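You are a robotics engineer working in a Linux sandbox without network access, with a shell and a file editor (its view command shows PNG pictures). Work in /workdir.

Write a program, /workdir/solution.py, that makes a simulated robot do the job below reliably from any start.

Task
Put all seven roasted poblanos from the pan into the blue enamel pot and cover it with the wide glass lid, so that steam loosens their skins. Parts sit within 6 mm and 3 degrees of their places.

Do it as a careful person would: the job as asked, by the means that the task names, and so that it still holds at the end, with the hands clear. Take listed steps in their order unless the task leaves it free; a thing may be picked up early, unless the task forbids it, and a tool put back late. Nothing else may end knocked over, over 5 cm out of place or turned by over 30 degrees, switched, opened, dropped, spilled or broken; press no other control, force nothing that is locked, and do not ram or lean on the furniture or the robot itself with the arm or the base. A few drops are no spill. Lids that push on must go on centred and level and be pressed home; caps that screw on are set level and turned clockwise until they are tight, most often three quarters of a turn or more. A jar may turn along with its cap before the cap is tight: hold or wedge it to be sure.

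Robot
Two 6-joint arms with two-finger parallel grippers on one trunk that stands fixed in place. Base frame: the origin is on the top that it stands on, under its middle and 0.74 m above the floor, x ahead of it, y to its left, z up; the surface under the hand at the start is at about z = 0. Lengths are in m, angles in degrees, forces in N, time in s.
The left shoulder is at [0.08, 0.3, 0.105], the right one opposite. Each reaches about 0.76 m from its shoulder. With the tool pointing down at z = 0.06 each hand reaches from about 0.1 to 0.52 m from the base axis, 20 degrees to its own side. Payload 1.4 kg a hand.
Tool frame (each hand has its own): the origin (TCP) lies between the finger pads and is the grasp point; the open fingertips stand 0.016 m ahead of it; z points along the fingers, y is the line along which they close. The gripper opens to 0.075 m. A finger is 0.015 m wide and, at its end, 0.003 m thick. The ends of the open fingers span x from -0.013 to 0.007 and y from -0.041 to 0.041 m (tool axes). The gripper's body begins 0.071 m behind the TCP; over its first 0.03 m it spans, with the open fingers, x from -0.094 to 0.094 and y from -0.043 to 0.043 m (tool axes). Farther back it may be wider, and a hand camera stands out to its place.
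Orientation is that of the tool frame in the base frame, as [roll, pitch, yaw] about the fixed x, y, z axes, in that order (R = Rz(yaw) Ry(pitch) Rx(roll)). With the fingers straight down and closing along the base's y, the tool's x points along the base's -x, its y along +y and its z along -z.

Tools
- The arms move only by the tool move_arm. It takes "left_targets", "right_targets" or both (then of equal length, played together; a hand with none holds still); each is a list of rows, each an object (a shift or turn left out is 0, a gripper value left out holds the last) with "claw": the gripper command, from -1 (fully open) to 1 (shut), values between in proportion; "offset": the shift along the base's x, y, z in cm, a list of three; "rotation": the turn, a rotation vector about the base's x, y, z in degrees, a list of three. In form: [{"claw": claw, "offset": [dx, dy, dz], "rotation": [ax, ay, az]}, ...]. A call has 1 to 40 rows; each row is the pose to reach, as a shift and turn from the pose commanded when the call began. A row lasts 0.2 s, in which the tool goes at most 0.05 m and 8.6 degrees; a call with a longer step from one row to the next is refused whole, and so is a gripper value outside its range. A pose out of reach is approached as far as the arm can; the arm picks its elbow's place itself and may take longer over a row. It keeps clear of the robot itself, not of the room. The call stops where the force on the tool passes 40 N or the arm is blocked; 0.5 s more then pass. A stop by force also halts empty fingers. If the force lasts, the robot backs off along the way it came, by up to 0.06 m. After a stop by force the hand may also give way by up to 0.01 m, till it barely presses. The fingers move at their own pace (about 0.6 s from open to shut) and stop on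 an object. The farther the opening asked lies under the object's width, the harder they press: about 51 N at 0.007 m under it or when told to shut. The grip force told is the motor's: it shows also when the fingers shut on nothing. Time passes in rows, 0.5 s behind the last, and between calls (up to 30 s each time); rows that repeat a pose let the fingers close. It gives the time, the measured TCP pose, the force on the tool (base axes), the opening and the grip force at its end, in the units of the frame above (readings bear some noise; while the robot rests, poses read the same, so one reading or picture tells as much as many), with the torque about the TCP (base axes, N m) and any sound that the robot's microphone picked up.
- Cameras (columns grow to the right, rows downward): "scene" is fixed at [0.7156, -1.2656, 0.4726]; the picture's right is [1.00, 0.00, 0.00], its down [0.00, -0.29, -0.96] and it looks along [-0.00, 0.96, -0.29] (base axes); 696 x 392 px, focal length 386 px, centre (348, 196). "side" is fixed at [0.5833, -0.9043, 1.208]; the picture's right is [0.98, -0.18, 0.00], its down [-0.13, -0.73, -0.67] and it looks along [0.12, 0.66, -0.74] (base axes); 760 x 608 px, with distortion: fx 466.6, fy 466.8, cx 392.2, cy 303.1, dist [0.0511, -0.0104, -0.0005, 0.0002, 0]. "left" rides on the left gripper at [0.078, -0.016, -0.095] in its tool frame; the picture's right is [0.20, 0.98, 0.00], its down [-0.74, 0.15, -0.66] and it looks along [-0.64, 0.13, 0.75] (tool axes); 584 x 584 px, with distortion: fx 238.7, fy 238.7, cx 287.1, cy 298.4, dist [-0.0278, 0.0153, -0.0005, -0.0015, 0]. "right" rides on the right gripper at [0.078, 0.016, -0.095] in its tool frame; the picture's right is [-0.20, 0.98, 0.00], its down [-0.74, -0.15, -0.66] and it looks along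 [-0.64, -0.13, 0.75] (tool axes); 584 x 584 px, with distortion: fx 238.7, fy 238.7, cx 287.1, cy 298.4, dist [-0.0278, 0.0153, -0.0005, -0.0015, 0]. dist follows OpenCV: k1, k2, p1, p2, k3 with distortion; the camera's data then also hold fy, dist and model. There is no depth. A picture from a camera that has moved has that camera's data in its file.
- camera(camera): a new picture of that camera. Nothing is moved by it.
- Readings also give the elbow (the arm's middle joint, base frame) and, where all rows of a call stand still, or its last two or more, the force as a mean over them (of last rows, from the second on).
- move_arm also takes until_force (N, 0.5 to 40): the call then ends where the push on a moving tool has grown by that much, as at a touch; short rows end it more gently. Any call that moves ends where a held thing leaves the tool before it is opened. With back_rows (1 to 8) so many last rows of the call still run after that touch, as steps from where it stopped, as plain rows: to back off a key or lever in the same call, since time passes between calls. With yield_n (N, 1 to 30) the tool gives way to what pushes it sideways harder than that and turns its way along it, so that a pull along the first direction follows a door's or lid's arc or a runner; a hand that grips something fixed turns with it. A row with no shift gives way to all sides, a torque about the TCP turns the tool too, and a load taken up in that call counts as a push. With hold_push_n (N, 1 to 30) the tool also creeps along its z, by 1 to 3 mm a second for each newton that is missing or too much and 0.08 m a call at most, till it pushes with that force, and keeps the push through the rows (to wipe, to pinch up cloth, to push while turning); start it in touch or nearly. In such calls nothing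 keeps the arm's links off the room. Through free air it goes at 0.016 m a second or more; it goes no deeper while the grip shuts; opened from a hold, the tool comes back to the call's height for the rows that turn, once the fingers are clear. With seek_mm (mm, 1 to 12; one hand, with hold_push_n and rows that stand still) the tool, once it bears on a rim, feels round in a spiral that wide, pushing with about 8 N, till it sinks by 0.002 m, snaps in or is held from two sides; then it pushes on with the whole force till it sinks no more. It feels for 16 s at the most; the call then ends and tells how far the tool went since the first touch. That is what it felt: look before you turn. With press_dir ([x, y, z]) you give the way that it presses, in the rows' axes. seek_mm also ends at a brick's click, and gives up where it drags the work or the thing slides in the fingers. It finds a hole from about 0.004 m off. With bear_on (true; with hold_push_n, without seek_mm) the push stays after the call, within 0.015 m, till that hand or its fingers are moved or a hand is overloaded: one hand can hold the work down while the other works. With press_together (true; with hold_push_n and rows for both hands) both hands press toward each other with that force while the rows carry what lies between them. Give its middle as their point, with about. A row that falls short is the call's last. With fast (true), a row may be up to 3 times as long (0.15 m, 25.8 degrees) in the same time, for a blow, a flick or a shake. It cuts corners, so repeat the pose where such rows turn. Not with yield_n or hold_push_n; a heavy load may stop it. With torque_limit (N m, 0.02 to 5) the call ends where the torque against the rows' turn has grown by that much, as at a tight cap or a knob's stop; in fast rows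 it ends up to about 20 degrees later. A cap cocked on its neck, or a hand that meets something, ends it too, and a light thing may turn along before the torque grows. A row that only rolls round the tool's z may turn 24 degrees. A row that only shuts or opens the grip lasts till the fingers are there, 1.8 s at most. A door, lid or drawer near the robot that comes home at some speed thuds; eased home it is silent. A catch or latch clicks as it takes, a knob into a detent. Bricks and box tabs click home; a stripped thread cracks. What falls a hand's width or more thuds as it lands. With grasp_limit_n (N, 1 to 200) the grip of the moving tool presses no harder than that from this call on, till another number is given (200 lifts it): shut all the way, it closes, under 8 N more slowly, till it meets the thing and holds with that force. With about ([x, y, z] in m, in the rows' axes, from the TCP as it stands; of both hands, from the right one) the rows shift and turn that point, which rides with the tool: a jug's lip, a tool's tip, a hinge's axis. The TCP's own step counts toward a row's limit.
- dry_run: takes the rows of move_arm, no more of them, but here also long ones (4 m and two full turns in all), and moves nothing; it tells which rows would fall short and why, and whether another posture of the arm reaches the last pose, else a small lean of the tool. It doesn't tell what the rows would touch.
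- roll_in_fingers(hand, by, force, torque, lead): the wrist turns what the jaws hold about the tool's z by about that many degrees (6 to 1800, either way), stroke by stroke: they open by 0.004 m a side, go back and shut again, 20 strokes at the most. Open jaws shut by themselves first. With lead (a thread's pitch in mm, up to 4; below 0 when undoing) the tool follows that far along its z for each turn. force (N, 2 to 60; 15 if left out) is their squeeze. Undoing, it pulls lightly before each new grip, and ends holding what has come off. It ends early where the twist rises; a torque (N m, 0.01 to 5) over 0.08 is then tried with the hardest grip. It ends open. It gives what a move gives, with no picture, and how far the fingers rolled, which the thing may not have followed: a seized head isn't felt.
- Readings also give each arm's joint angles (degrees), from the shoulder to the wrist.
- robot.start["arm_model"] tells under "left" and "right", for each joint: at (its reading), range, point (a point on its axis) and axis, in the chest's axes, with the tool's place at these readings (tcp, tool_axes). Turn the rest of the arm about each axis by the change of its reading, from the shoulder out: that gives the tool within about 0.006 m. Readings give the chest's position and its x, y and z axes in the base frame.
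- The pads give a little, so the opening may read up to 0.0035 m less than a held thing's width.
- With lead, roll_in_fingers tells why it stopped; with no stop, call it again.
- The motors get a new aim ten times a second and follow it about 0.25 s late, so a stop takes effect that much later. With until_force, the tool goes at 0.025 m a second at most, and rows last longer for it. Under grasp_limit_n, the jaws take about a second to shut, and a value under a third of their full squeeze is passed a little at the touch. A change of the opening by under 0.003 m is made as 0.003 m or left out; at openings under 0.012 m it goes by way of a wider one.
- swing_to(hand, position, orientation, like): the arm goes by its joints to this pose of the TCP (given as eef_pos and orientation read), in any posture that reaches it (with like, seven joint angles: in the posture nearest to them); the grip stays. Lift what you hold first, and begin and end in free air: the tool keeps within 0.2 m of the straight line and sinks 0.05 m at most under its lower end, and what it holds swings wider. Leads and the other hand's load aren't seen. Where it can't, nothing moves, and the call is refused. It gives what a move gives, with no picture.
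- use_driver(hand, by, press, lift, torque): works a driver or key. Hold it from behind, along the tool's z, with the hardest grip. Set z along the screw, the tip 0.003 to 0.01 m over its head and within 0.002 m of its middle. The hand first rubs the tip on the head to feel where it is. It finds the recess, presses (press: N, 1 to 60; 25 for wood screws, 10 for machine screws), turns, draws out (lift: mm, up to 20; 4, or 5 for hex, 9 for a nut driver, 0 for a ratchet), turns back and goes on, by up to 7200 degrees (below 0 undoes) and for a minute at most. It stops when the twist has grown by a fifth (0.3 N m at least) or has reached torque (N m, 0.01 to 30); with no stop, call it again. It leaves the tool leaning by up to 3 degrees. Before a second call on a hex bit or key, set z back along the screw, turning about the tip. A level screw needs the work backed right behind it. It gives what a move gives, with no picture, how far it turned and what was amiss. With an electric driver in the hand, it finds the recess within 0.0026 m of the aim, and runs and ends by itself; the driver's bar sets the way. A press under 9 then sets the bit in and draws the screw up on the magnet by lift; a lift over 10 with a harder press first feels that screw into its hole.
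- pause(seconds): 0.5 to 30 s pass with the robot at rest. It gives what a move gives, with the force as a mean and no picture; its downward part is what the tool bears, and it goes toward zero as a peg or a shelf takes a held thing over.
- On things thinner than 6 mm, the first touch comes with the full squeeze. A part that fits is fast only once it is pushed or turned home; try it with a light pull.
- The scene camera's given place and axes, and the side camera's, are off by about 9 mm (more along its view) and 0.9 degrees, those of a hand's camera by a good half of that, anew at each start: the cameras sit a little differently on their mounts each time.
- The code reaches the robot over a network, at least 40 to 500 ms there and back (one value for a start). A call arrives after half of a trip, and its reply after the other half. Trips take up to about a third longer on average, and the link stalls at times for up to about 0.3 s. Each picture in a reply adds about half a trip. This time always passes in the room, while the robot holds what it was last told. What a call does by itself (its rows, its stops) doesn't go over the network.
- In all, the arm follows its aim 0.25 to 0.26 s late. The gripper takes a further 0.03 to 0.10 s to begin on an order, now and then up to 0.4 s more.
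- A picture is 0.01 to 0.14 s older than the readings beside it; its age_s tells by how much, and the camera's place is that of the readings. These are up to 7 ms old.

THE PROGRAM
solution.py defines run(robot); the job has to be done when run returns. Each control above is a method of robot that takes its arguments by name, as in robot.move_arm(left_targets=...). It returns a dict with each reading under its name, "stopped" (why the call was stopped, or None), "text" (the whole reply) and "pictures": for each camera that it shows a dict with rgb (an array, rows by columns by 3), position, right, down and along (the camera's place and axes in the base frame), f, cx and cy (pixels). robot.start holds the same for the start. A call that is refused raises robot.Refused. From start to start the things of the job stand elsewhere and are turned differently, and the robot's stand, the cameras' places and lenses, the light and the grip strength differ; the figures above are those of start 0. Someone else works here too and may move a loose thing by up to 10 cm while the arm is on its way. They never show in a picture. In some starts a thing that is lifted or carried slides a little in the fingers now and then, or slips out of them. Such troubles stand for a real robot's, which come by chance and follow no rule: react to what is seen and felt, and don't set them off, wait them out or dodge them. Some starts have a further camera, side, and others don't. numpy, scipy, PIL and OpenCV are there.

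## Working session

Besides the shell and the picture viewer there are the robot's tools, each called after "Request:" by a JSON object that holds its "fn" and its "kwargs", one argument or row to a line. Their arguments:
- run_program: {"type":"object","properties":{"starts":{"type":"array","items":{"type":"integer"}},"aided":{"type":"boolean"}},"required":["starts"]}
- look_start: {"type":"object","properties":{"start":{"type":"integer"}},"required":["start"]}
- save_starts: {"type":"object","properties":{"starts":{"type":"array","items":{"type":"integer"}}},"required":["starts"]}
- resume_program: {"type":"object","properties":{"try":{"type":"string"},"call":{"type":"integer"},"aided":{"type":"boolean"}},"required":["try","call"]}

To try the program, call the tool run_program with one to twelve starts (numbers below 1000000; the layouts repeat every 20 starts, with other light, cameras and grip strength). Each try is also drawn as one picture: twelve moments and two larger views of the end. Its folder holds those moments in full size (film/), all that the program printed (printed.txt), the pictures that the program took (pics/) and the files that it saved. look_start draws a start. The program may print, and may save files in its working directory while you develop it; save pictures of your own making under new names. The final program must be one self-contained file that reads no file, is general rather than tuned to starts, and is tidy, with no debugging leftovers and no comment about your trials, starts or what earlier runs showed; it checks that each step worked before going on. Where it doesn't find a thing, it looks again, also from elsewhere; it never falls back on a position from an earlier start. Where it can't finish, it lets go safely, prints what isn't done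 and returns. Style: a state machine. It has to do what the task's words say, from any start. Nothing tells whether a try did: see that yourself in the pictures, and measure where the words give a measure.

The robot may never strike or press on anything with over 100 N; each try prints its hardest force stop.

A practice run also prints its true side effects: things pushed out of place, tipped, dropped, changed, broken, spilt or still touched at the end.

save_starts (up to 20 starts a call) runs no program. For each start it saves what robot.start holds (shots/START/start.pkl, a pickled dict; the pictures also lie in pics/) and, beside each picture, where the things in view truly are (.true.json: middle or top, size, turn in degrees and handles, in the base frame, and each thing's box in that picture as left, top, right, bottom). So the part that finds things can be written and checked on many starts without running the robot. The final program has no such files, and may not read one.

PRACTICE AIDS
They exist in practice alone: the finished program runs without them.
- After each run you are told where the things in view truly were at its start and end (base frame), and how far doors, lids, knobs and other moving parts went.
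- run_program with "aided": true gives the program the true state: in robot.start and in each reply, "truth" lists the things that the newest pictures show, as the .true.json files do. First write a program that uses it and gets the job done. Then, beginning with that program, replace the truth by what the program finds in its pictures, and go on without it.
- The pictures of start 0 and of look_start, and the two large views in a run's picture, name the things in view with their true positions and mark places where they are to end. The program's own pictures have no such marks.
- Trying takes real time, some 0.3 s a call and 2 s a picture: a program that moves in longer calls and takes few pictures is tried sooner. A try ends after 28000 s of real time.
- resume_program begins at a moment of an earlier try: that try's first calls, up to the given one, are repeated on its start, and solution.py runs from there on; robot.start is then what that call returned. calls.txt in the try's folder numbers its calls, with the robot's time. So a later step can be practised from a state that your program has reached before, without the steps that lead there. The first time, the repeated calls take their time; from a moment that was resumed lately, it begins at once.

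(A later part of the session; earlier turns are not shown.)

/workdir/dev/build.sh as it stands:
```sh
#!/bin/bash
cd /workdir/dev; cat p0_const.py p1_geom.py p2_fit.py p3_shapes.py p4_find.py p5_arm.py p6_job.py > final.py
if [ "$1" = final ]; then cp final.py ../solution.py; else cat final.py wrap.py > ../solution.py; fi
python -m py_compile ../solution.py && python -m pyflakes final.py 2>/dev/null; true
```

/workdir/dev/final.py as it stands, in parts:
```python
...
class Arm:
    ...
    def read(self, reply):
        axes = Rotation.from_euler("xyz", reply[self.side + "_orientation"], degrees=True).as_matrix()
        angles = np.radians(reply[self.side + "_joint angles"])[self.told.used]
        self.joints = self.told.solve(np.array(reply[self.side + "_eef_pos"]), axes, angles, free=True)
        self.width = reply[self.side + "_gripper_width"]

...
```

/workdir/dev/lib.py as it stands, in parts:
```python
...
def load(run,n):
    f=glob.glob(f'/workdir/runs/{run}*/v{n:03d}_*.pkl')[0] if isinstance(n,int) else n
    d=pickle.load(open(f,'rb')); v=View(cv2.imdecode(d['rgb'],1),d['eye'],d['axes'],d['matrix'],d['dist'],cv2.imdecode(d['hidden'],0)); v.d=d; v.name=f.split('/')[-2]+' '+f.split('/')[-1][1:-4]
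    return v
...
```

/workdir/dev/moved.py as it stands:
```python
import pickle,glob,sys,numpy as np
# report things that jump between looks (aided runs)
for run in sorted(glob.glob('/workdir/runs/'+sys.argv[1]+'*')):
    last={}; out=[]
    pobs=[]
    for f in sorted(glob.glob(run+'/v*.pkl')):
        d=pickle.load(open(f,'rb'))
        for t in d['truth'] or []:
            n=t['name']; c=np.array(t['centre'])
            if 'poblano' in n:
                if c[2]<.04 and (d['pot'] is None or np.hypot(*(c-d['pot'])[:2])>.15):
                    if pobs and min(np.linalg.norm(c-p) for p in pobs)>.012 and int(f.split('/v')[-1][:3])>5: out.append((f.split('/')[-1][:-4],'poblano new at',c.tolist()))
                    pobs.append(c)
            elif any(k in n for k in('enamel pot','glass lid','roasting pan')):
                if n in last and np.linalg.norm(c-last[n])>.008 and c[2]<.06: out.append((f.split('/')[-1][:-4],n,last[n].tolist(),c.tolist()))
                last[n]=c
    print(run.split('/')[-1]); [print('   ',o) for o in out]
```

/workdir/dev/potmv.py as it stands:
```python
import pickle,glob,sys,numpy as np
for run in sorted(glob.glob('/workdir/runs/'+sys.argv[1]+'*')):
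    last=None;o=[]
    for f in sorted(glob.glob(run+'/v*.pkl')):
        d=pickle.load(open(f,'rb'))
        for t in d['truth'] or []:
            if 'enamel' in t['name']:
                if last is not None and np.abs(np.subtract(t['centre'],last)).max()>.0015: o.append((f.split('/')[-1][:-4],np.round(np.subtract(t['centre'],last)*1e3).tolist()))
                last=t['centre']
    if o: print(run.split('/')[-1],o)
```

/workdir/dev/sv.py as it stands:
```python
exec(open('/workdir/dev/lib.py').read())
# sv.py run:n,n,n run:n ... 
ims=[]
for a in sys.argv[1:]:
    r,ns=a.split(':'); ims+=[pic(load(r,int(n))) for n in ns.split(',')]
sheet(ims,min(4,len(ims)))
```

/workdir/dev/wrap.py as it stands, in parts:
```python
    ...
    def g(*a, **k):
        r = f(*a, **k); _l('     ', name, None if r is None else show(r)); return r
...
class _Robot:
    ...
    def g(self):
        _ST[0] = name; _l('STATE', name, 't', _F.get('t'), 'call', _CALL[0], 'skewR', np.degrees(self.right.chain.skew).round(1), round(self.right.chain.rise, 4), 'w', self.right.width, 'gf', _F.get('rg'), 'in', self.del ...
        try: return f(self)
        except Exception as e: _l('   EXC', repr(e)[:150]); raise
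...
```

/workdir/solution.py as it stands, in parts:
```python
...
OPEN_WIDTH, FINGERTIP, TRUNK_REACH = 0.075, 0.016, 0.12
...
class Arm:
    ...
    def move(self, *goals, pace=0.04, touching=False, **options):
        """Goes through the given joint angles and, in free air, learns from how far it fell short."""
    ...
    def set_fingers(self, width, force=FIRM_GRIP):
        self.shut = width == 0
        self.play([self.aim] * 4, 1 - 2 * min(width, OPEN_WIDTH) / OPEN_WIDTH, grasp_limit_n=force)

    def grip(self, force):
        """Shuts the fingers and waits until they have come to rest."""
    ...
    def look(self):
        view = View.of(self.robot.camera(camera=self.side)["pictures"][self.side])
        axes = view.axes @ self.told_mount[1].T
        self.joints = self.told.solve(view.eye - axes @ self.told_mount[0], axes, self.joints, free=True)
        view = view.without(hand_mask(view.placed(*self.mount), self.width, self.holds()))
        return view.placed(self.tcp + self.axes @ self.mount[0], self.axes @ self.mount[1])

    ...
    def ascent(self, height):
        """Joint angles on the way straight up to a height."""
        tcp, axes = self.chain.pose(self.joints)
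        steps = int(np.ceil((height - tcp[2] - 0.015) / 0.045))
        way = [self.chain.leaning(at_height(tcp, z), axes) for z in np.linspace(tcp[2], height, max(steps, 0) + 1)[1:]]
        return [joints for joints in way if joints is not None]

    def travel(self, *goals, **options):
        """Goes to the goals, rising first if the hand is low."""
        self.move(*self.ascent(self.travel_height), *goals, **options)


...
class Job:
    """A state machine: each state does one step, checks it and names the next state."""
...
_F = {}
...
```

Request:
{"fn": "run_program", "kwargs": {
  "starts": [20,21,22,23,26,27,28,31,33,40,41,42],
  "aided": true
}}

```text
start 20: the program ran to its end; ended at 598 s after 297 calls; force stops 0; side effects: none; picture: runs/014_start20/film.png
truly, at the start (base frame, m): blue enamel pot middle [0.348, -0.022, 0.055], turned 166.0 degrees; roasted poblano middle [0.492, -0.303, 0.021], turned -157.0 degrees; roasted poblano middle [0.416, -0.286, 0.021], turned 11.0 degrees; roasted poblano middle [0.336, -0.298, 0.021], turned -160.0 degrees; roasted poblano middle [0.257, -0.295, 0.021], turned -170.0 degrees; roasted poblano middle [0.456, -0.429, 0.021], turned 26.0 degrees; roasted poblano middle [0.369, -0.441, 0.021], turned -171.0 degrees; roasted poblano middle [0.286, -0.423, 0.021], turned 21.0 degrees; wide glass lid middle [0.373, 0.321, 0.03], turned 94.0 degrees; mill spindle middle [0.255, -0.598, 0.098], turned 90.0 degrees; spindle block middle [0.255, -0.62, 0.019], turned 90.0 degrees; crank washer middle [0.255, -0.648, 0.039], turned 90.0 degrees; clay dish middle [0.11, -0.605, 0.019], turned 90.0 degrees; nylon bush middle [0.195, -0.702, 0.012], turned 90.0 degrees; roasting pan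 middle [0.373, -0.364, 0.007], turned 88.0 degrees; wing nut middle [0.275, -0.75, 0.01], turned -170.0 degrees
truly, at the end (base frame, m): blue enamel pot middle [0.348, -0.022, 0.055], turned 166.0 degrees; roasted poblano middle [0.4, 0.014, 0.029], turned 161.0 degrees; roasted poblano middle [0.324, -0.004, 0.021], turned -45.0 degrees; roasted poblano middle [0.335, -0.094, 0.021], turned -30.0 degrees; roasted poblano middle [0.311, 0.049, 0.021], turned 140.0 degrees; roasted poblano middle [0.271, -0.05, 0.018], turned 139.0 degrees; roasted poblano middle [0.412, -0.069, 0.021], turned 19.0 degrees; roasted poblano middle [0.424, 0.067, 0.021], turned -112.0 degrees; wide glass lid middle [0.347, -0.021, 0.132], turned 40.0 degrees; roasting pan middle [0.373, -0.364, 0.007], turned 88.0 degrees; mill spindle middle [0.255, -0.598, 0.098], turned 90.0 degrees
stop: carry row 18 (right hand): the held thing left 
stop: carry row 5 (right hand): the held thing left t
stop: carry row 5 (right hand): the held thing left t
stop: carry row 6 (right hand): the held thing left t
{'find_pot': 1, 'approach': 18, 'survey': 9, 'recover': 4, 'find_lid': 1, 'take_lid': 1, 'seat_lid': 1} in 7 covered True t 597.0

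start 21: the program ran to its end; ended at 413 s after 223 calls; force stops 0; side effects: none; picture: runs/014_start21/film.png
truly, at the start (base frame, m): blue enamel pot middle [0.4, 0.13, 0.055], turned 165.0 degrees; roasted poblano middle [0.536, -0.136, 0.021], turned -155.0 degrees; roasted poblano middle [0.459, -0.121, 0.021], turned 13.0 degrees; roasted poblano middle [0.379, -0.136, 0.021], turned -158.0 degrees; roasted poblano middle [0.3, -0.136, 0.021], turned -168.0 degrees; roasted poblano middle [0.504, -0.262, 0.021], turned 28.0 degrees; roasted poblano middle [0.417, -0.278, 0.021], turned -169.0 degrees; roasted poblano middle [0.334, -0.263, 0.021], turned 23.0 degrees; wide glass lid middle [0.427, 0.466, 0.03], turned 90.0 degrees; roasting pan middle [0.419, -0.2, 0.007], turned 90.0 degrees; mill spindle middle [0.305, -0.448, 0.098], turned 90.0 degrees; spindle block middle [0.305, -0.47, 0.019], turned 90.0 degrees; clay dish middle [0.16, -0.455, 0.019], turned 90.0 degrees; crank grip middle [0.193, -0.64, 0.021], turned 90.0 degrees; corn husk tamale middle [0.351, 0.202, -0.284], turned 90.0 degrees; banana leaf tamale middle [0.279, 0.202, -0.284], turned 90.0 degrees
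truly, at the end (base frame, m): blue enamel pot middle [0.399, 0.131, 0.055], turned 165.0 degrees; roasted poblano middle [0.305, 0.094, 0.025], turned -6.0 degrees; roasted poblano middle [0.465, 0.086, 0.021], turned 63.0 degrees; roasted poblano middle [0.479, 0.201, 0.021], turned 53.0 degrees; roasted poblano middle [0.396, 0.076, 0.021], turned 169.0 degrees; roasted poblano middle [0.358, 0.141, 0.021], turned -117.0 degrees; roasted poblano middle [0.443, 0.151, 0.028], turned 172.0 degrees; roasted poblano middle [0.394, 0.206, 0.021], turned 143.0 degrees; wide glass lid middle [0.399, 0.13, 0.132], turned 38.0 degrees; roasting pan middle [0.419, -0.2, 0.007], turned 90.0 degrees; mill spindle middle [0.305, -0.448, 0.098], turned 90.0 degrees
{'find_pot': 1, 'approach': 11, 'survey': 5, 'find_lid': 1, 'take_lid': 1, 'seat_lid': 1} in 7 covered True t 412.9

start 22: the program ran to its end; ended at 349 s after 200 calls; force stops 0; side effects: none; picture: runs/014_start22/film.png
truly, at the start (base frame, m): blue enamel pot middle [0.35, -0.02, 0.055], turned 165.0 degrees; roasted poblano middle [0.492, -0.3, 0.021], turned -157.0 degrees; roasted poblano middle [0.416, -0.282, 0.021], turned 11.0 degrees; roasted poblano middle [0.336, -0.295, 0.021], turned -160.0 degrees; roasted poblano middle [0.257, -0.293, 0.021], turned -170.0 degrees; roasted poblano middle [0.456, -0.425, 0.021], turned 26.0 degrees; roasted poblano middle [0.369, -0.438, 0.021], turned -171.0 degrees; roasted poblano middle [0.287, -0.42, 0.021], turned 21.0 degrees; wide glass lid middle [0.37, 0.327, 0.03], turned 90.0 degrees; roasting pan middle [0.374, -0.361, 0.007], turned 88.0 degrees; mill spindle middle [0.255, -0.598, 0.098], turned 90.0 degrees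; spindle block middle [0.255, -0.62, 0.019], turned 90.0 degrees; slotted divider middle [0.319, 0.27, -0.31], turned 90.0 degrees; slotted divider middle [0.283, 0.27, -0.31], turned 90.0 degrees; clay dish middle [0.11, -0.605, 0.019], turned 90.0 degrees; corn husk tamale middle [0.301, -0.152, -0.284], turned 90.0 degrees
truly, at the end (base frame, m): blue enamel pot middle [0.35, -0.02, 0.055], turned 165.0 degrees; roasted poblano middle [0.269, 0.0, 0.026], turned 28.0 degrees; roasted poblano middle [0.387, 0.011, 0.021], turned 149.0 degrees; roasted poblano middle [0.33, -0.029, 0.021], turned -97.0 degrees; roasted poblano middle [0.333, 0.057, 0.021], turned 150.0 degrees; roasted poblano middle [0.302, -0.075, 0.021], turned 90.0 degrees; roasted poblano middle [0.389, -0.082, 0.021], turned 4.0 degrees; roasted poblano middle [0.434, 0.002, 0.021], turned -151.0 degrees; wide glass lid middle [0.348, -0.019, 0.132], turned 35.0 degrees; roasting pan middle [0.374, -0.361, 0.007], turned 88.0 degrees; mill spindle middle [0.255, -0.598, 0.098], turned 90.0 degrees
{'find_pot': 1, 'approach': 10, 'survey': 5, 'find_lid': 1, 'take_lid': 1, 'seat_lid': 1} in 7 covered True t 348.5

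start 23: the program ran to its end; ended at 392 s after 201 calls; force stops 0; side effects: none; picture: runs/014_start23/film.png
truly, at the start (base frame, m): blue enamel pot middle [0.286, 0.088, 0.055], turned 180.0 degrees; roasted poblano middle [0.452, -0.197, 0.021], turned -156.0 degrees; roasted poblano middle [0.376, -0.182, 0.021], turned 13.0 degrees; roasted poblano middle [0.296, -0.197, 0.021], turned -159.0 degrees; roasted poblano middle [0.216, -0.197, 0.021], turned -169.0 degrees; roasted poblano middle [0.42, -0.323, 0.021], turned 28.0 degrees; roasted poblano middle [0.333, -0.339, 0.021], turned -170.0 degrees; roasted poblano middle [0.251, -0.323, 0.021], turned 23.0 degrees; wide glass lid middle [0.331, 0.428, 0.03], turned 86.0 degrees; roasting pan middle [0.335, -0.261, 0.007], turned 90.0 degrees; mill spindle middle [0.205, -0.498, 0.098], turned 90.0 degrees; spindle block middle [0.205, -0.52, 0.019], turned 90.0 degrees; crank washer middle [0.205, -0.548, 0.039], turned 90.0 degrees; wing nut middle [0.225, -0.65, 0.01], turned -170.0 degrees; clay dish middle [0.06, -0.505, 0.019], turned 90.0 degrees; nylon bush middle [0.145, -0.602, 0.012], turned 90.0 degrees
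truly, at the end (base frame, m): blue enamel pot middle [0.286, 0.088, 0.055], turned 180.0 degrees; roasted poblano middle [0.379, 0.122, 0.021], turned 35.0 degrees; roasted poblano middle [0.295, 0.014, 0.021], turned 134.0 degrees; roasted poblano middle [0.214, 0.091, 0.021], turned -131.0 degrees; roasted poblano middle [0.26, 0.035, 0.028], turned 147.0 degrees; roasted poblano middle [0.322, 0.136, 0.021], turned 60.0 degrees; roasted poblano middle [0.25, 0.134, 0.021], turned -124.0 degrees; roasted poblano middle [0.337, 0.077, 0.021], turned -116.0 degrees; wide glass lid middle [0.284, 0.088, 0.132], turned 18.0 degrees; roasting pan middle [0.335, -0.261, 0.007], turned 90.0 degrees; mill spindle middle [0.205, -0.498, 0.098], turned 90.0 degrees
{'find_pot': 1, 'approach': 9, 'survey': 4, 'find_lid': 1, 'take_lid': 1, 'seat_lid': 1} in 7 covered True t 391.2

start 26: the program ran to its end; ended at 619 s after 322 calls; force stops 0; side effects: none; picture: runs/014_start26/film.png
truly, at the start (base frame, m): blue enamel pot middle [0.35, 0.08, 0.055], turned 165.0 degrees; roasted poblano middle [0.487, -0.186, 0.021], turned -156.0 degrees; roasted poblano middle [0.411, -0.17, 0.021], turned 13.0 degrees; roasted poblano middle [0.331, -0.186, 0.021], turned -159.0 degrees; roasted poblano middle [0.251, -0.185, 0.021], turned -169.0 degrees; roasted poblano middle [0.455, -0.312, 0.021], turned 28.0 degrees; roasted poblano middle [0.368, -0.327, 0.021], turned -170.0 degrees; roasted poblano middle [0.285, -0.312, 0.021], turned 23.0 degrees; wide glass lid middle [0.37, 0.419, 0.03], turned 91.0 degrees; roasting pan middle [0.37, -0.25, 0.007], turned 90.0 degrees; mill spindle middle [0.255, -0.498, 0.098], turned 90.0 degrees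; spindle block middle [0.255, -0.52, 0.019], turned 90.0 degrees; crank washer middle [0.255, -0.548, 0.039], turned 90.0 degrees; clay dish middle [0.11, -0.505, 0.019], turned 90.0 degrees; nylon bush middle [0.195, -0.602, 0.012], turned 90.0 degrees; wing nut middle [0.275, -0.65, 0.01], turned -170.0 degrees
truly, at the end (base frame, m): blue enamel pot middle [0.35, 0.08, 0.055], turned 165.0 degrees; roasted poblano middle [0.305, 0.119, 0.021], turned 71.0 degrees; roasted poblano middle [0.401, 0.07, 0.021], turned 92.0 degrees; roasted poblano middle [0.359, 0.008, 0.021], turned -31.0 degrees; roasted poblano middle [0.306, 0.017, 0.033], turned -8.0 degrees; roasted poblano middle [0.369, 0.175, 0.021], turned 120.0 degrees; roasted poblano middle [0.396, 0.133, 0.021], turned -46.0 degrees; roasted poblano middle [0.294, 0.067, 0.021], turned 85.0 degrees; wide glass lid middle [0.35, 0.08, 0.132], turned 30.0 degrees; roasting pan middle [0.37, -0.25, 0.007], turned 90.0 degrees; mill spindle middle [0.255, -0.498, 0.098], turned 90.0 degrees
stop: carry row 7 (right hand): the held thing left t
stop: carry row 5 (right hand): the held thing left t
stop: carry row 6 (right hand): the held thing left t
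stop: carry row 6 (right hand): the held thing left t
{'find_pot': 1, 'approach': 17, 'survey': 8, 'recover': 4, 'find_lid': 1, 'take_lid': 1, 'seat_lid': 1} in 7 covered True t 618.7

start 27: the program ran to its end; ended at 398 s after 206 calls; force stops 0; side effects: none; picture: runs/014_start27/film.png
truly, at the start (base frame, m): blue enamel pot middle [0.4, 0.13, 0.055], turned 165.0 degrees; roasted poblano middle [0.547, -0.141, 0.021], turned -156.0 degrees; roasted poblano middle [0.471, -0.124, 0.021], turned 12.0 degrees; roasted poblano middle [0.391, -0.138, 0.021], turned -159.0 degrees; roasted poblano middle [0.311, -0.137, 0.021], turned -169.0 degrees; roasted poblano middle [0.513, -0.267, 0.021], turned 27.0 degrees; roasted poblano middle [0.426, -0.28, 0.021], turned -170.0 degrees; roasted poblano middle [0.344, -0.264, 0.021], turned 22.0 degrees; wide glass lid middle [0.444, 0.472, 0.03], turned 95.0 degrees; roasting pan middle [0.429, -0.203, 0.007], turned 89.0 degrees; mill spindle middle [0.305, -0.448, 0.098], turned 90.0 degrees; spindle block middle [0.305, -0.47, 0.019], turned 90.0 degrees; crank washer middle [0.305, -0.498, 0.039], turned 90.0 degrees; clay dish middle [0.16, -0.455, 0.019], turned 90.0 degrees; nylon bush middle [0.245, -0.552, 0.012], turned 90.0 degrees; mill crank middle [0.135, -0.61, 0.015], turned 90.0 degrees
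truly, at the end (base frame, m): blue enamel pot middle [0.4, 0.13, 0.055], turned 165.0 degrees; roasted poblano middle [0.481, 0.103, 0.026], turned -161.0 degrees; roasted poblano middle [0.41, 0.216, 0.027], turned -41.0 degrees; roasted poblano middle [0.345, 0.17, 0.021], turned -124.0 degrees; roasted poblano middle [0.357, 0.106, 0.021], turned 113.0 degrees; roasted poblano middle [0.388, 0.069, 0.021], turned 132.0 degrees; roasted poblano middle [0.47, 0.192, 0.021], turned 53.0 degrees; roasted poblano middle [0.424, 0.136, 0.021], turned 104.0 degrees; wide glass lid middle [0.399, 0.13, 0.132], turned 43.0 degrees; roasting pan middle [0.43, -0.203, 0.007], turned 89.0 degrees; mill spindle middle [0.305, -0.448, 0.098], turned 90.0 degrees
{'find_pot': 1, 'approach': 11, 'survey': 6, 'find_lid': 1, 'take_lid': 1, 'seat_lid': 1} in 7 covered True t 397.3

start 28: the program ran to its end; ended at 374 s after 202 calls; force stops 0; side effects: none; picture: runs/014_start28/film.png
truly, at the start (base frame, m): blue enamel pot middle [0.35, 0.08, 0.055], turned 165.0 degrees; roasted poblano middle [0.494, -0.198, 0.021], turned -156.0 degrees; roasted poblano middle [0.417, -0.183, 0.021], turned 13.0 degrees; roasted poblano middle [0.337, -0.198, 0.021], turned -159.0 degrees; roasted poblano middle [0.258, -0.198, 0.021], turned -169.0 degrees; roasted poblano middle [0.461, -0.325, 0.021], turned 28.0 degrees; roasted poblano middle [0.374, -0.34, 0.021], turned -170.0 degrees; roasted poblano middle [0.292, -0.325, 0.021], turned 23.0 degrees; wide glass lid middle [0.368, 0.433, 0.03], turned 91.0 degrees; roasting pan middle [0.377, -0.262, 0.007], turned 90.0 degrees; mill spindle middle [0.255, -0.498, 0.098], turned 90.0 degrees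; spindle block middle [0.255, -0.52, 0.019], turned 90.0 degrees; clay dish middle [0.11, -0.505, 0.019], turned 90.0 degrees; nylon bush middle [0.195, -0.602, 0.012], turned 90.0 degrees; wing nut middle [0.275, -0.65, 0.01], turned -170.0 degrees; corn husk tamale middle [0.301, 0.152, -0.284], turned 90.0 degrees
truly, at the end (base frame, m): blue enamel pot middle [0.35, 0.08, 0.055], turned 165.0 degrees; roasted poblano middle [0.295, 0.168, 0.026], turned -53.0 degrees; roasted poblano middle [0.355, 0.008, 0.021], turned -30.0 degrees; roasted poblano middle [0.292, 0.038, 0.021], turned -81.0 degrees; roasted poblano middle [0.396, 0.071, 0.021], turned -106.0 degrees; roasted poblano middle [0.401, 0.135, 0.021], turned 142.0 degrees; roasted poblano middle [0.374, 0.171, 0.021], turned 103.0 degrees; roasted poblano middle [0.315, 0.091, 0.021], turned 68.0 degrees; wide glass lid middle [0.35, 0.079, 0.132], turned 32.0 degrees; roasting pan middle [0.377, -0.262, 0.007], turned 90.0 degrees; mill spindle middle [0.255, -0.498, 0.098], turned 90.0 degrees
{'find_pot': 1, 'approach': 9, 'survey': 4, 'find_lid': 1, 'take_lid': 1, 'seat_lid': 1} in 7 covered True t 373.5

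start 31: the program ran to its end; ended at 405 s after 200 calls; force stops 0; side effects: none; picture: runs/014_start31/film.png
truly, at the start (base frame, m): blue enamel pot middle [0.4, 0.08, 0.055], turned 165.0 degrees; roasted poblano middle [0.554, -0.197, 0.021], turned -157.0 degrees; roasted poblano middle [0.478, -0.18, 0.021], turned 11.0 degrees; roasted poblano middle [0.398, -0.193, 0.021], turned -160.0 degrees; roasted poblano middle [0.318, -0.19, 0.021], turned -170.0 degrees; roasted poblano middle [0.518, -0.323, 0.021], turned 26.0 degrees; roasted poblano middle [0.431, -0.335, 0.021], turned -171.0 degrees; roasted poblano middle [0.348, -0.318, 0.021], turned 21.0 degrees; wide glass lid middle [0.425, 0.423, 0.03], turned 89.0 degrees; roasting pan middle [0.435, -0.258, 0.007], turned 88.0 degrees; mill spindle middle [0.305, -0.498, 0.098], turned 90.0 degrees; spindle block middle [0.305, -0.52, 0.019], turned 90.0 degrees; crank washer middle [0.305, -0.548, 0.039], turned 90.0 degrees; clay dish middle [0.16, -0.505, 0.019], turned 90.0 degrees; nylon bush middle [0.245, -0.602, 0.012], turned 90.0 degrees; feed worm middle [0.255, -0.665, 0.017], turned 90.0 degrees
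truly, at the end (base frame, m): blue enamel pot middle [0.4, 0.08, 0.055], turned 165.0 degrees; roasted poblano middle [0.414, -0.034, 0.024], turned 90.0 degrees; roasted poblano middle [0.513, 0.094, 0.026], turned 179.0 degrees; roasted poblano middle [0.457, 0.153, 0.021], turned -79.0 degrees; roasted poblano middle [0.428, 0.04, 0.021], turned -122.0 degrees; roasted poblano middle [0.347, 0.122, 0.024], turned 36.0 degrees; roasted poblano middle [0.424, 0.1, 0.021], turned -99.0 degrees; roasted poblano middle [0.364, 0.048, 0.021], turned 71.0 degrees; wide glass lid middle [0.401, 0.082, 0.132], turned 38.0 degrees; roasting pan middle [0.435, -0.258, 0.007], turned 88.0 degrees; mill spindle middle [0.305, -0.498, 0.098], turned 90.0 degrees; spindle block middle [0.305, -0.52, 0.019], turned 90.0 degrees; crank washer middle [0.305, -0.548, 0.039], turned 90.0 degrees
{'find_pot': 1, 'approach': 10, 'survey': 5, 'find_lid': 1, 'take_lid': 1, 'seat_lid': 1} in 7 covered True t 404.0

start 33: the program ran to its end; ended at 393 s after 208 calls; force stops 0; side effects: none; picture: runs/014_start33/film.png
truly, at the start (base frame, m): blue enamel pot middle [0.356, -0.024, 0.055], turned 174.0 degrees; roasted poblano middle [0.537, -0.286, 0.021], turned -156.0 degrees; roasted poblano middle [0.461, -0.27, 0.021], turned 13.0 degrees; roasted poblano middle [0.381, -0.286, 0.021], turned -159.0 degrees; roasted poblano middle [0.301, -0.285, 0.021], turned -169.0 degrees; roasted poblano middle [0.505, -0.412, 0.021], turned 28.0 degrees; roasted poblano middle [0.418, -0.427, 0.021], turned -170.0 degrees; roasted poblano middle [0.335, -0.412, 0.021], turned 23.0 degrees; wide glass lid middle [0.418, 0.321, 0.03], turned 95.0 degrees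; mill spindle middle [0.305, -0.598, 0.098], turned 90.0 degrees; clay dish middle [0.16, -0.605, 0.019], turned 90.0 degrees; spindle block middle [0.305, -0.62, 0.019], turned 90.0 degrees; crank washer middle [0.305, -0.648, 0.039], turned 90.0 degrees; nylon bush middle [0.245, -0.702, 0.012], turned 90.0 degrees; bearing bridge middle [0.05, -0.69, 0.007], turned 90.0 degrees; feed worm middle [0.255, -0.765, 0.017], turned 90.0 degrees
truly, at the end (base frame, m): blue enamel pot middle [0.356, -0.024, 0.055], turned 174.0 degrees; roasted poblano middle [0.422, 0.066, 0.027], turned -121.0 degrees; roasted poblano middle [0.387, -0.025, 0.021], turned 10.0 degrees; roasted poblano middle [0.282, -0.003, 0.021], turned 5.0 degrees; roasted poblano middle [0.346, 0.053, 0.021], turned 32.0 degrees; roasted poblano middle [0.325, -0.075, 0.021], turned 106.0 degrees; roasted poblano middle [0.319, 0.021, 0.029], turned 17.0 degrees; roasted poblano middle [0.433, -0.029, 0.021], turned -167.0 degrees; wide glass lid middle [0.356, -0.024, 0.132], turned 46.0 degrees; roasting pan middle [0.42, -0.35, 0.007], turned 90.0 degrees; mill spindle middle [0.305, -0.598, 0.098], turned 90.0 degrees
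{'find_pot': 1, 'approach': 9, 'survey': 4, 'find_lid': 1, 'take_lid': 1, 'seat_lid': 1} in 7 covered True t 392.9

start 40: the program ran to its end; ended at 476 s after 215 calls; force stops 0; side effects: none; picture: runs/014_start40/film.png
truly, at the start (base frame, m): blue enamel pot middle [0.348, -0.022, 0.055], turned 166.0 degrees; roasted poblano middle [0.492, -0.303, 0.021], turned -157.0 degrees; roasted poblano middle [0.416, -0.286, 0.021], turned 11.0 degrees; roasted poblano middle [0.336, -0.298, 0.021], turned -160.0 degrees; roasted poblano middle [0.257, -0.295, 0.021], turned -170.0 degrees; roasted poblano middle [0.456, -0.429, 0.021], turned 26.0 degrees; roasted poblano middle [0.369, -0.441, 0.021], turned -171.0 degrees; roasted poblano middle [0.286, -0.423, 0.021], turned 21.0 degrees; wide glass lid middle [0.373, 0.321, 0.03], turned 94.0 degrees; mill spindle middle [0.255, -0.598, 0.098], turned 90.0 degrees; spindle block middle [0.255, -0.62, 0.019], turned 90.0 degrees; crank washer middle [0.255, -0.648, 0.039], turned 90.0 degrees; clay dish middle [0.11, -0.605, 0.019], turned 90.0 degrees; nylon bush middle [0.195, -0.702, 0.012], turned 90.0 degrees; roasting pan middle [0.373, -0.364, 0.007], turned 88.0 degrees; wing nut middle [0.275, -0.75, 0.01], turned -170.0 degrees
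truly, at the end (base frame, m): blue enamel pot middle [0.348, -0.022, 0.055], turned 166.0 degrees; roasted poblano middle [0.279, -0.081, 0.021], turned -78.0 degrees; roasted poblano middle [0.341, 0.039, 0.021], turned 152.0 degrees; roasted poblano middle [0.33, -0.037, 0.021], turned -77.0 degrees; roasted poblano middle [0.398, 0.034, 0.026], turned -145.0 degrees; roasted poblano middle [0.281, -0.02, 0.033], turned -23.0 degrees; roasted poblano middle [0.267, 0.013, 0.025], turned -69.0 degrees; roasted poblano middle [0.406, -0.047, 0.021], turned -150.0 degrees; wide glass lid middle [0.347, -0.022, 0.132], turned 41.0 degrees; roasting pan middle [0.374, -0.364, 0.007], turned 88.0 degrees; mill spindle middle [0.255, -0.598, 0.098], turned 90.0 degrees
{'find_pot': 1, 'approach': 10, 'survey': 5, 'find_lid': 1, 'take_lid': 1, 'seat_lid': 1} in 7 covered True t 475.2

start 41: the program ran to its end; ended at 432 s after 226 calls; force stops 0; side effects: none; picture: runs/014_start41/film.png
truly, at the start (base frame, m): blue enamel pot middle [0.4, 0.13, 0.055], turned 165.0 degrees; roasted poblano middle [0.536, -0.136, 0.021], turned -155.0 degrees; roasted poblano middle [0.459, -0.121, 0.021], turned 13.0 degrees; roasted poblano middle [0.379, -0.136, 0.021], turned -158.0 degrees; roasted poblano middle [0.3, -0.136, 0.021], turned -168.0 degrees; roasted poblano middle [0.504, -0.262, 0.021], turned 28.0 degrees; roasted poblano middle [0.417, -0.278, 0.021], turned -169.0 degrees; roasted poblano middle [0.334, -0.263, 0.021], turned 23.0 degrees; wide glass lid middle [0.427, 0.466, 0.03], turned 90.0 degrees; roasting pan middle [0.419, -0.2, 0.007], turned 90.0 degrees; mill spindle middle [0.305, -0.448, 0.098], turned 90.0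 degrees; spindle block middle [0.305, -0.47, 0.019], turned 90.0 degrees; crank washer middle [0.305, -0.498, 0.039], turned 90.0 degrees; clay dish middle [0.16, -0.455, 0.019], turned 90.0 degrees; nylon bush middle [0.245, -0.552, 0.012], turned 90.0 degrees; wing nut middle [0.325, -0.6, 0.01], turned -170.0 degrees
truly, at the end (base frame, m): blue enamel pot middle [0.4, 0.13, 0.055], turned 165.0 degrees; roasted poblano middle [0.368, 0.061, 0.034], turned 0.0 degrees; roasted poblano middle [0.347, 0.194, 0.026], turned 43.0 degrees; roasted poblano middle [0.444, 0.084, 0.021], turned 76.0 degrees; roasted poblano middle [0.479, 0.144, 0.021], turned 103.0 degrees; roasted poblano middle [0.366, 0.128, 0.021], turned -116.0 degrees; roasted poblano middle [0.409, 0.187, 0.021], turned 169.0 degrees; roasted poblano middle [0.479, 0.191, 0.021], turned 75.0 degrees; wide glass lid middle [0.399, 0.128, 0.132], turned 38.0 degrees; roasting pan middle [0.419, -0.2, 0.007], turned 90.0 degrees; mill spindle middle [0.305, -0.448, 0.098], turned 90.0 degrees; spindle block middle [0.305, -0.47, 0.019], turned 90.0 degrees; crank washer middle [0.305, -0.498, 0.039], turned 90.0 degrees; clay dish middle [0.16, -0.455, 0.019], turned 90.0 degrees
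{'find_pot': 1, 'approach': 12, 'survey': 6, 'find_lid': 1, 'take_lid': 1, 'seat_lid': 1} in 7 covered True t 432.1

start 42: the program ran to its end; ended at 410 s after 198 calls; force stops 0; side effects: none; picture: runs/014_start42/film.png
truly, at the start (base frame, m): blue enamel pot middle [0.35, -0.02, 0.055], turned 165.0 degrees; roasted poblano middle [0.492, -0.3, 0.021], turned -157.0 degrees; roasted poblano middle [0.416, -0.282, 0.021], turned 11.0 degrees; roasted poblano middle [0.336, -0.295, 0.021], turned -160.0 degrees; roasted poblano middle [0.257, -0.293, 0.021], turned -170.0 degrees; roasted poblano middle [0.456, -0.425, 0.021], turned 26.0 degrees; roasted poblano middle [0.369, -0.438, 0.021], turned -171.0 degrees; roasted poblano middle [0.287, -0.42, 0.021], turned 21.0 degrees; wide glass lid middle [0.37, 0.327, 0.03], turned 90.0 degrees; roasting pan middle [0.374, -0.361, 0.007], turned 88.0 degrees; mill spindle middle [0.255, -0.598, 0.098], turned 90.0 degrees; spindle block middle [0.255, -0.62, 0.019], turned 90.0 degrees; crank washer middle [0.255, -0.648, 0.039], turned 90.0 degrees; slotted divider middle [0.319, 0.27, -0.31], turned 90.0 degrees; slotted divider middle [0.283, 0.27, -0.31], turned 90.0 degrees; clay dish middle [0.11, -0.605, 0.019], turned 90.0 degrees
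truly, at the end (base frame, m): blue enamel pot middle [0.35, -0.02, 0.055], turned 165.0 degrees; roasted poblano middle [0.277, -0.042, 0.021], turned -121.0 degrees; roasted poblano middle [0.394, 0.014, 0.021], turned 68.0 degrees; roasted poblano middle [0.335, -0.031, 0.021], turned -127.0 degrees; roasted poblano middle [0.323, 0.026, 0.021], turned 68.0 degrees; roasted poblano middle [0.379, 0.096, 0.024], turned -90.0 degrees; roasted poblano middle [0.402, -0.074, 0.021], turned 140.0 degrees; roasted poblano middle [0.457, 0.023, 0.025], turned -166.0 degrees; wide glass lid middle [0.349, -0.019, 0.132], turned 37.0 degrees; roasting pan middle [0.374, -0.36, 0.007], turned 88.0 degrees; mill spindle middle [0.255, -0.598, 0.098], turned 90.0 degrees
{'find_pot': 1, 'approach': 10, 'survey': 5, 'find_lid': 1, 'take_lid': 1, 'seat_lid': 1} in 7 covered True t 409.3
```

```bash
cd /workdir/dev; python summ.py 014 | sed 's/ (right hand): the held thing left the tool; the[ a-z]*//g; s/watch_pot.*//; s/(r[-+][0-9])//g'; python moved.py 014; python potmv.py 014
```

```text
014_start20 find_pot s G500/5.4 z31 G500/6.8 z52 G473/7.2 <<row 18 (right hand): the held thing left the tool; th>> (thud) recover s G500/5.9 z52 G493/5.6 <<row 5>> recover s G473/7.7 z52 G490/5.1 <<row 5>> recover s G490/7.0 <<row 6>> recover s G493/6.0 z77 G490/4.6 z83 s G493/6.0 z90 s s s 
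014_start21 find_pot s G470/7.4 z57 G504/8.1 z49 G499/6.7 z77 G475/6.3 z66 G485/5.3 z85 G494/4.6 z93 s G499/7.0 z86 s s s 
014_start22 find_pot s G496/6.1 z26 G492/6.3 z46 G492/6.0 z47 G496/6.4 z66 G492/7.3 z82 G492/5.2 z62 s G498/6.4 z84 s s s 
014_start23 find_pot s G490/7.1 z56 G499/6.6 z58 G496/5.6 z57 G491/7.8 z64 G498/5.0 z69 G486/4.4 z72 G496/7.8 z92 s s s 
014_start26 find_pot s G490/7.3 z42 G476/8.9 z56 G499/6.3 z55 G490/5.4 <<row 7>> recover s G471/5.8 <<row 5>> recover s G490/5.4 <<row 6>> recover s G490/5.2 <<row 6>> recover s G476/7.3 z64 G492/5.6 z64 G499/5.8 z92 G492/6.3 z87 s s s 
014_start27 find_pot s G493/5.4 z57 G497/6.1 z53 G493/6.9 z81 G472/9.1 z81 G497/7.2 z76 s G497/6.1 z71 s G493/5.1 z97 s s s 
014_start28 find_pot s G496/5.1 z46 G500/7.4 z61 G500/6.2 z58 G500/7.1 z64 G496/6.6 z66 G496/7.3 z80 G496/7.9 z99 s s s 
014_start31 find_pot s G478/8.5 z44 G489/7.1 z44 G488/7.2 z62 G491/8.8 z64 G499/7.2 z66 G491/9.9 z98 s G494/5.9 z92 s s s 
014_start33 find_pot s G496/6.0 z31 G496/7.5 z56 G496/6.3 z56 G493/7.7 z59 G500/8.2 z87 G493/5.6 z94 G496/6.5 z64 s s s 
014_start40 find_pot s G502/7.3 z32 G478/8.2 z52 G494/5.9 z51 G494/4.8 z75 G500/7.1 z86 G494/5.6 z65 s G494/4.8 z66 s s s 
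014_start41 find_pot s G502/7.5 z58 G491/5.4 z51 G515/4.5 z83 G495/5.2 z80 G473/8.6 z87 s G491/5.2 z93 s G500/7.0 z91 s s s 
014_start42 find_pot s G494/5.7 z26 G494/6.2 z51 G497/7.0 z57 G496/7.5 z54 G491/5.0 z66 G491/6.2 z85 s G496/5.3 z76 s s s 
014_start20
    ('v016_inspect_pot', 'poblano new at', [0.489, -0.178, 0.015])
014_start21
014_start22
014_start23
014_start26
    ('v019_inspect_pot', 'poblano new at', [0.449, -0.294, 0.021])
    ('v033_inspect_pot', 'poblano new at', [0.415, -0.143, 0.021])
014_start27
014_start28
014_start31
014_start33
014_start40
014_start41
    ('v050_take_lid', 'wide glass lid', [0.427, 0.466, 0.03], [0.466, 0.434, 0.03])
014_start42
```

```bash
cd /workdir/dev; cat > grips.py <<'E'
import re,glob,sys,pickle,numpy as np
for run in sorted(glob.glob('/workdir/runs/'+sys.argv[1]+'*')):
    L=open(run+'/dev.log').read().split('STATE ')
    for i,b in enumerate(L):
        if b.startswith('carry') and L[i-1].startswith('grasp'):
            slip='left the tool' in b or 'left the tool' in L[i+1]
            n=int(re.findall(r'look (\d+)',L[i-2])[-1]); d=pickle.load(open(glob.glob(run+'/v%03d_*'%n)[0],'rb'))
            F=re.findall(r'\((\S+) (\S+) (\S+) m(\S+)\)',L[i-2].split('find_poblanos')[-1].split('\n')[0]); F=np.array(F,float)
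            m=re.findall(r'goal \[(.*?)\] err \[(.*?)\] lean (\S+) roll (\S+)',L[i-1])[-1]; g=np.array(m[0].split(),float)+np.array(m[1].split(),float)/1e3
            f=F[np.argmin(np.hypot(*(F[:,:2]-g[:2]).T))]
            T=[t for t in d['truth'] if 'poblano' in t['name']]; t=min(T,key=lambda t:np.hypot(*(np.array(t['centre'][:2])-g[:2])))
            a=np.radians(f[2]); h=np.array([np.cos(a),np.sin(a)]); e=g[:2]-t['centre'][:2]
            yaw=np.degrees(np.arctan2(-d['tool'][1,0],-d['tool'][0,0]))
            w=b.split('\n')[0].split()
            if slip or len(sys.argv)>2: print(run[-8:],'v%d'%n,'SLIP' if slip else '    ','at',g.round(3),'along %+.0f across %+.0f'%(e@h*1e3,(h[0]*e[1]-h[1]*e[0])*1e3),'stem-fwd' if np.cos(np.radians(yaw-f[2]))>0 else 'stem-back','lean',m[2],'m',f[3],'w',w[w.index('w')+1],'gf',w[w.index('gf')+1],'size',t['size'],'tilt',t['tilt'])
E
python grips.py 014_start26 all; python grips.py 014_start20 all; python grips.py 010; python grips.py 009; python sv.py 014_start26:16,17,18,21,22,25,26,30
```

```text
_start26 v6      at [ 0.37  -0.335  0.019] along +7 across +3 stem-fwd lean 0 m 0.92 w 0.049 gf 7.3 size [0.033, 0.053, 0.111] tilt 90
_start26 v10      at [ 0.287 -0.309  0.02 ] along +3 across -2 stem-back lean 0 m 0.9 w 0.0476 gf 8.9 size [0.033, 0.053, 0.111] tilt 90
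_start26 v14      at [ 0.334 -0.191  0.02 ] along +5 across +4 stem-fwd lean 0 m 0.96 w 0.0499 gf 6.3 size [0.033, 0.053, 0.111] tilt 90
_start26 v18 SLIP at [ 0.456 -0.306  0.019] along +6 across -2 stem-back lean 0 m 0.89 w 0.049 gf 5.4 size [0.033, 0.053, 0.111] tilt 90
_start26 v22 SLIP at [ 0.407 -0.172  0.021] along -3 across +3 stem-fwd lean 12 m 0.78 w 0.0471 gf 5.8 size [0.033, 0.053, 0.111] tilt 90
_start26 v28 SLIP at [ 0.408 -0.164  0.02 ] along +1 across +4 stem-fwd lean 12 m 0.8 w 0.049 gf 5.4 size [0.033, 0.053, 0.111] tilt 90
_start26 v32 SLIP at [ 0.407 -0.153  0.021] along +2 across +4 stem-fwd lean 24 m 0.83 w 0.049 gf 5.2 size [0.033, 0.053, 0.111] tilt 90
_start26 v36      at [ 0.408 -0.14   0.021] along +1 across +7 stem-fwd lean 24 m 0.79 w 0.0476 gf 7.3 size [0.033, 0.053, 0.111] tilt 90
_start26 v40      at [ 0.487 -0.196  0.02 ] along +11 across -1 stem-back lean 0 m 0.84 w 0.0492 gf 5.6 size [0.033, 0.053, 0.111] tilt 90
_start26 v44      at [ 0.448 -0.283  0.019] along +11 across -2 stem-back lean 0 m 0.88 w 0.0499 gf 5.8 size [0.033, 0.053, 0.111] tilt 90
_start26 v48      at [ 0.249 -0.196  0.02 ] along +11 across +0 stem-back lean 0 m 0.88 w 0.0492 gf 6.3 size [0.033, 0.053, 0.111] tilt 90
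_start20 v7      at [ 0.417 -0.27   0.024] along +16 across +1 stem-fwd lean 0 m 0.82 w 0.05 gf 5.4 size [0.033, 0.053, 0.111] tilt 90
_start20 v11      at [ 0.338 -0.308  0.02 ] along +10 across +2 stem-fwd lean 0 m 0.95 w 0.05 gf 6.8 size [0.033, 0.053, 0.111] tilt 90
_start20 v15 SLIP at [ 0.457 -0.429  0.028] along +0 across -1 stem-back lean 0 m 0.87 w 0.0473 gf 7.2 size [0.033, 0.053, 0.111] tilt 90
_start20 v19      at [ 0.364 -0.462  0.019] along +21 across -2 stem-fwd lean 0 m 0.88 w 0.05 gf 5.9 size [0.033, 0.053, 0.111] tilt 90
_start20 v23 SLIP at [ 0.488 -0.163  0.027] along +15 across -1 stem-fwd lean 34 m 0.86 w 0.0493 gf 5.6 size [0.033, 0.053, 0.111] tilt 88
_start20 v27      at [ 0.492 -0.309  0.02 ] along +6 across -0 stem-back lean 0 m 0.87 w 0.0473 gf 7.7 size [0.033, 0.053, 0.111] tilt 90
_start20 v31 SLIP at [ 0.485 -0.164  0.026] along +14 across +3 stem-fwd lean 34 m 0.87 w 0.049 gf 5.1 size [0.033, 0.053, 0.111] tilt 88
_start20 v35 SLIP at [ 0.485 -0.164  0.022] along +13 across +2 stem-fwd lean 34 m 0.84 w 0.049 gf 7.0 size [0.033, 0.053, 0.111] tilt 88
_start20 v39      at [ 0.489 -0.167  0.017] along +7 across +2 stem-back lean 34 m 0.93 w 0.0493 gf 6.0 size [0.033, 0.053, 0.111] tilt 89
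_start20 v43      at [ 0.256 -0.3    0.019] along +6 across +0 stem-back lean 0 m 0.83 w 0.049 gf 4.6 size [0.033, 0.053, 0.111] tilt 90
_start20 v48      at [ 0.283 -0.424  0.016] along -1 across +4 stem-back lean 0 m 0.87 w 0.0493 gf 6.0 size [0.033, 0.053, 0.111] tilt 90
_start29 v14 SLIP at [ 0.502 -0.408  0.02 ] along +12 across +4 stem-back lean 0 m 0.87 w 0.0493 gf 4.9 size [0.033, 0.053, 0.111] tilt 90
_start34 v32 SLIP at [ 0.264 -0.19   0.018] along -3 across +2 stem-back lean 0 m 0.84 w 0.0485 gf 4.4 size [0.033, 0.053, 0.111] tilt 90
9_start1 v18 SLIP at [ 0.308 -0.136  0.022] along -1 across +8 stem-back lean 0 m 0.87 w 0.0489 gf 4.5 size [0.033, 0.053, 0.111] tilt 90
```

```bash
cd /workdir/dev; cat > exp4.py <<'E'


_grasp = Job.grasp; _G = [10, 12, 14, 16, 19, 22, 26]
def _grasp2(self):
    global GENTLE_GRIP
    GENTLE_GRIP = _G[min(self.delivered, 6)]
    return _grasp(self)
Job.grasp = _grasp2
Job.watch_pot = lambda self: None
E
./build.sh; cat exp4.py >> ../solution.py
```

```text
(no output)
```

Request:
{"fn": "run_program", "kwargs": {
  "starts": [26,31],
  "aided": true
}}

```text
start 26: the program ran to its end; ended at 449 s after 231 calls; force stops 0; side effects: none; picture: runs/015_start26/film.png
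truly, at the start (base frame, m): blue enamel pot middle [0.35, 0.08, 0.055], turned 165.0 degrees; roasted poblano middle [0.487, -0.186, 0.021], turned -156.0 degrees; roasted poblano middle [0.411, -0.17, 0.021], turned 13.0 degrees; roasted poblano middle [0.331, -0.186, 0.021], turned -159.0 degrees; roasted poblano middle [0.251, -0.185, 0.021], turned -169.0 degrees; roasted poblano middle [0.455, -0.312, 0.021], turned 28.0 degrees; roasted poblano middle [0.368, -0.327, 0.021], turned -170.0 degrees; roasted poblano middle [0.285, -0.312, 0.021], turned 23.0 degrees; wide glass lid middle [0.37, 0.419, 0.03], turned 91.0 degrees; roasting pan middle [0.37, -0.25, 0.007], turned 90.0 degrees; mill spindle middle [0.255, -0.498, 0.098], turned 90.0 degrees; spindle block middle [0.255, -0.52, 0.019], turned 90.0 degrees; crank washer middle [0.255, -0.548, 0.039], turned 90.0 degrees; clay dish middle [0.11, -0.505, 0.019], turned 90.0 degrees; nylon bush middle [0.195, -0.602, 0.012], turned 90.0 degrees; wing nut middle [0.275, -0.65, 0.01], turned -170.0 degrees
truly, at the end (base frame, m): blue enamel pot middle [0.35, 0.08, 0.055], turned 165.0 degrees; roasted poblano middle [0.394, -0.025, 0.016], turned 146.0 degrees; roasted poblano middle [0.422, 0.058, 0.021], turned 82.0 degrees; roasted poblano middle [0.337, 0.013, 0.021], turned -37.0 degrees; roasted poblano middle [0.377, 0.173, 0.021], turned 144.0 degrees; roasted poblano middle [0.323, 0.122, 0.021], turned 64.0 degrees; roasted poblano middle [0.284, 0.07, 0.021], turned -104.0 degrees; roasted poblano middle [0.409, 0.133, 0.021], turned 141.0 degrees; wide glass lid middle [0.37, 0.419, 0.03], turned 91.0 degrees; roasting pan middle [0.37, -0.25, 0.007], turned 90.0 degrees; mill spindle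 middle [0.255, -0.498, 0.098], turned 90.0 degrees; spindle block middle [0.255, -0.52, 0.019], turned 90.0 degrees; crank washer middle [0.255, -0.548, 0.039], turned 90.0 degrees
{'find_pot': 1, 'approach': 11, 'survey': 5, 'recover': 1} in 7 covered False t 448.6

start 31: the program ran to its end; ended at 379 s after 183 calls; force stops 0; side effects: none; picture: runs/015_start31/film.png
truly, at the start (base frame, m): blue enamel pot middle [0.4, 0.08, 0.055], turned 165.0 degrees; roasted poblano middle [0.554, -0.197, 0.021], turned -157.0 degrees; roasted poblano middle [0.478, -0.18, 0.021], turned 11.0 degrees; roasted poblano middle [0.398, -0.193, 0.021], turned -160.0 degrees; roasted poblano middle [0.318, -0.19, 0.021], turned -170.0 degrees; roasted poblano middle [0.518, -0.323, 0.021], turned 26.0 degrees; roasted poblano middle [0.431, -0.335, 0.021], turned -171.0 degrees; roasted poblano middle [0.348, -0.318, 0.021], turned 21.0 degrees; wide glass lid middle [0.425, 0.423, 0.03], turned 89.0 degrees; roasting pan middle [0.435, -0.258, 0.007], turned 88.0 degrees; mill spindle middle [0.305, -0.498, 0.098], turned 90.0 degrees; spindle block middle [0.305, -0.52, 0.019], turned 90.0 degrees; crank washer middle [0.305, -0.548, 0.039], turned 90.0 degrees; clay dish middle [0.16, -0.505, 0.019], turned 90.0 degrees; nylon bush middle [0.245, -0.602, 0.012], turned 90.0 degrees; feed worm middle [0.255, -0.665, 0.017], turned 90.0 degrees
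truly, at the end (base frame, m): blue enamel pot middle [0.4, 0.08, 0.055], turned 165.0 degrees; roasted poblano middle [0.368, 0.162, 0.021], turned -112.0 degrees; roasted poblano middle [0.484, 0.074, 0.037], turned 146.0 degrees; roasted poblano middle [0.461, 0.15, 0.021], turned -61.0 degrees; roasted poblano middle [0.43, 0.038, 0.021], turned -113.0 degrees; roasted poblano middle [0.348, 0.117, 0.025], turned 36.0 degrees; roasted poblano middle [0.422, 0.099, 0.021], turned -109.0 degrees; roasted poblano middle [0.361, 0.046, 0.021], turned 73.0 degrees; wide glass lid middle [0.425, 0.423, 0.03], turned 89.0 degrees; roasting pan middle [0.436, -0.258, 0.007], turned 88.0 degrees; mill spindle middle [0.305, -0.498, 0.098], turned 90.0 degrees; spindle block middle [0.305, -0.52, 0.019], turned 90.0 degrees; crank washer middle [0.305, -0.548, 0.039], turned 90.0 degrees
{'find_pot': 1, 'approach': 10, 'survey': 5} in 7 covered False t 378.0
```

```bash
cd /workdir/dev; python summ.py 015 | sed 's/ (right hand): the held thing left the tool; the[ a-z]*//g; s/watch_pot.*//; s/(r[-+][0-9])//g'; python - <<'E'
import pickle,glob
for r in ('26','31'):
    d=pickle.load(open(sorted(glob.glob(f'/workdir/runs/015_start{r}/v*inspect*'))[-1],'rb'))
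    for t in d['truth']:
        if 'pobl' in t['name']: print({k:v for k,v in t.items() if k not in('box','name','foot_top_z','yaw')})
E
```

```text
015_start26 find_pot s G481/9.1 z41 G485/10.5 z55 G483/9.1 z56 G474/12.8 z69 G481/15.4 z65 G483/18.5 z68 regrasp recover s G458/22.1 z93 s s s
015_start31 find_pot s G477/8.7 z45 G482/10.3 z44 G475/10.9 z61 G484/13.7 z64 G486/15.7 z66 G477/18.0 z74 s G478/22.7 z93 s s s
{'centre': [0.394, -0.025, 0.016], 'size': [0.033, 0.053, 0.111], 'tilt': 102}
{'centre': [0.422, 0.058, 0.021], 'size': [0.033, 0.053, 0.111], 'tilt': 90}
{'centre': [0.337, 0.013, 0.021], 'size': [0.033, 0.053, 0.111], 'tilt': 90}
{'centre': [0.377, 0.173, 0.021], 'size': [0.033, 0.053, 0.111], 'tilt': 90}
{'centre': [0.323, 0.122, 0.021], 'size': [0.033, 0.053, 0.111], 'tilt': 90}
{'centre': [0.284, 0.07, 0.021], 'size': [0.033, 0.053, 0.111], 'tilt': 90}
{'centre': [0.409, 0.133, 0.021], 'size': [0.033, 0.053, 0.111], 'tilt': 90}
{'centre': [0.368, 0.162, 0.021], 'size': [0.033, 0.053, 0.111], 'tilt': 90}
{'centre': [0.484, 0.074, 0.037], 'size': [0.033, 0.053, 0.111], 'tilt': 115}
{'centre': [0.461, 0.15, 0.021], 'size': [0.033, 0.053, 0.111], 'tilt': 90}
{'centre': [0.43, 0.038, 0.021], 'size': [0.033, 0.053, 0.111], 'tilt': 90}
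{'centre': [0.348, 0.117, 0.025], 'size': [0.033, 0.053, 0.111], 'tilt': 94}
{'centre': [0.422, 0.099, 0.021], 'size': [0.033, 0.053, 0.111], 'tilt': 90}
{'centre': [0.361, 0.046, 0.021], 'size': [0.033, 0.053, 0.111], 'tilt': 90}
```

```bash
cd /workdir/dev; cat > exp5.py <<'E'


def _carry2(self):
    arm = self.right; o = []
    for f in (7, 7, 11, 7, 11, 16, 7, 22, 7):
        arm.set_fingers(arm.width + .008); arm.grip(f); o.append((f, _F['rg'], arm.width))
    print(o); arm.set_fingers(OPEN_WIDTH); arm.move(*arm.ascent(.07), pace=.02); arm.look(); arm.travel()
Job.carry = _carry2
E
./build.sh; cat exp5.py >> ../solution.py
```

```text
(no output)
```

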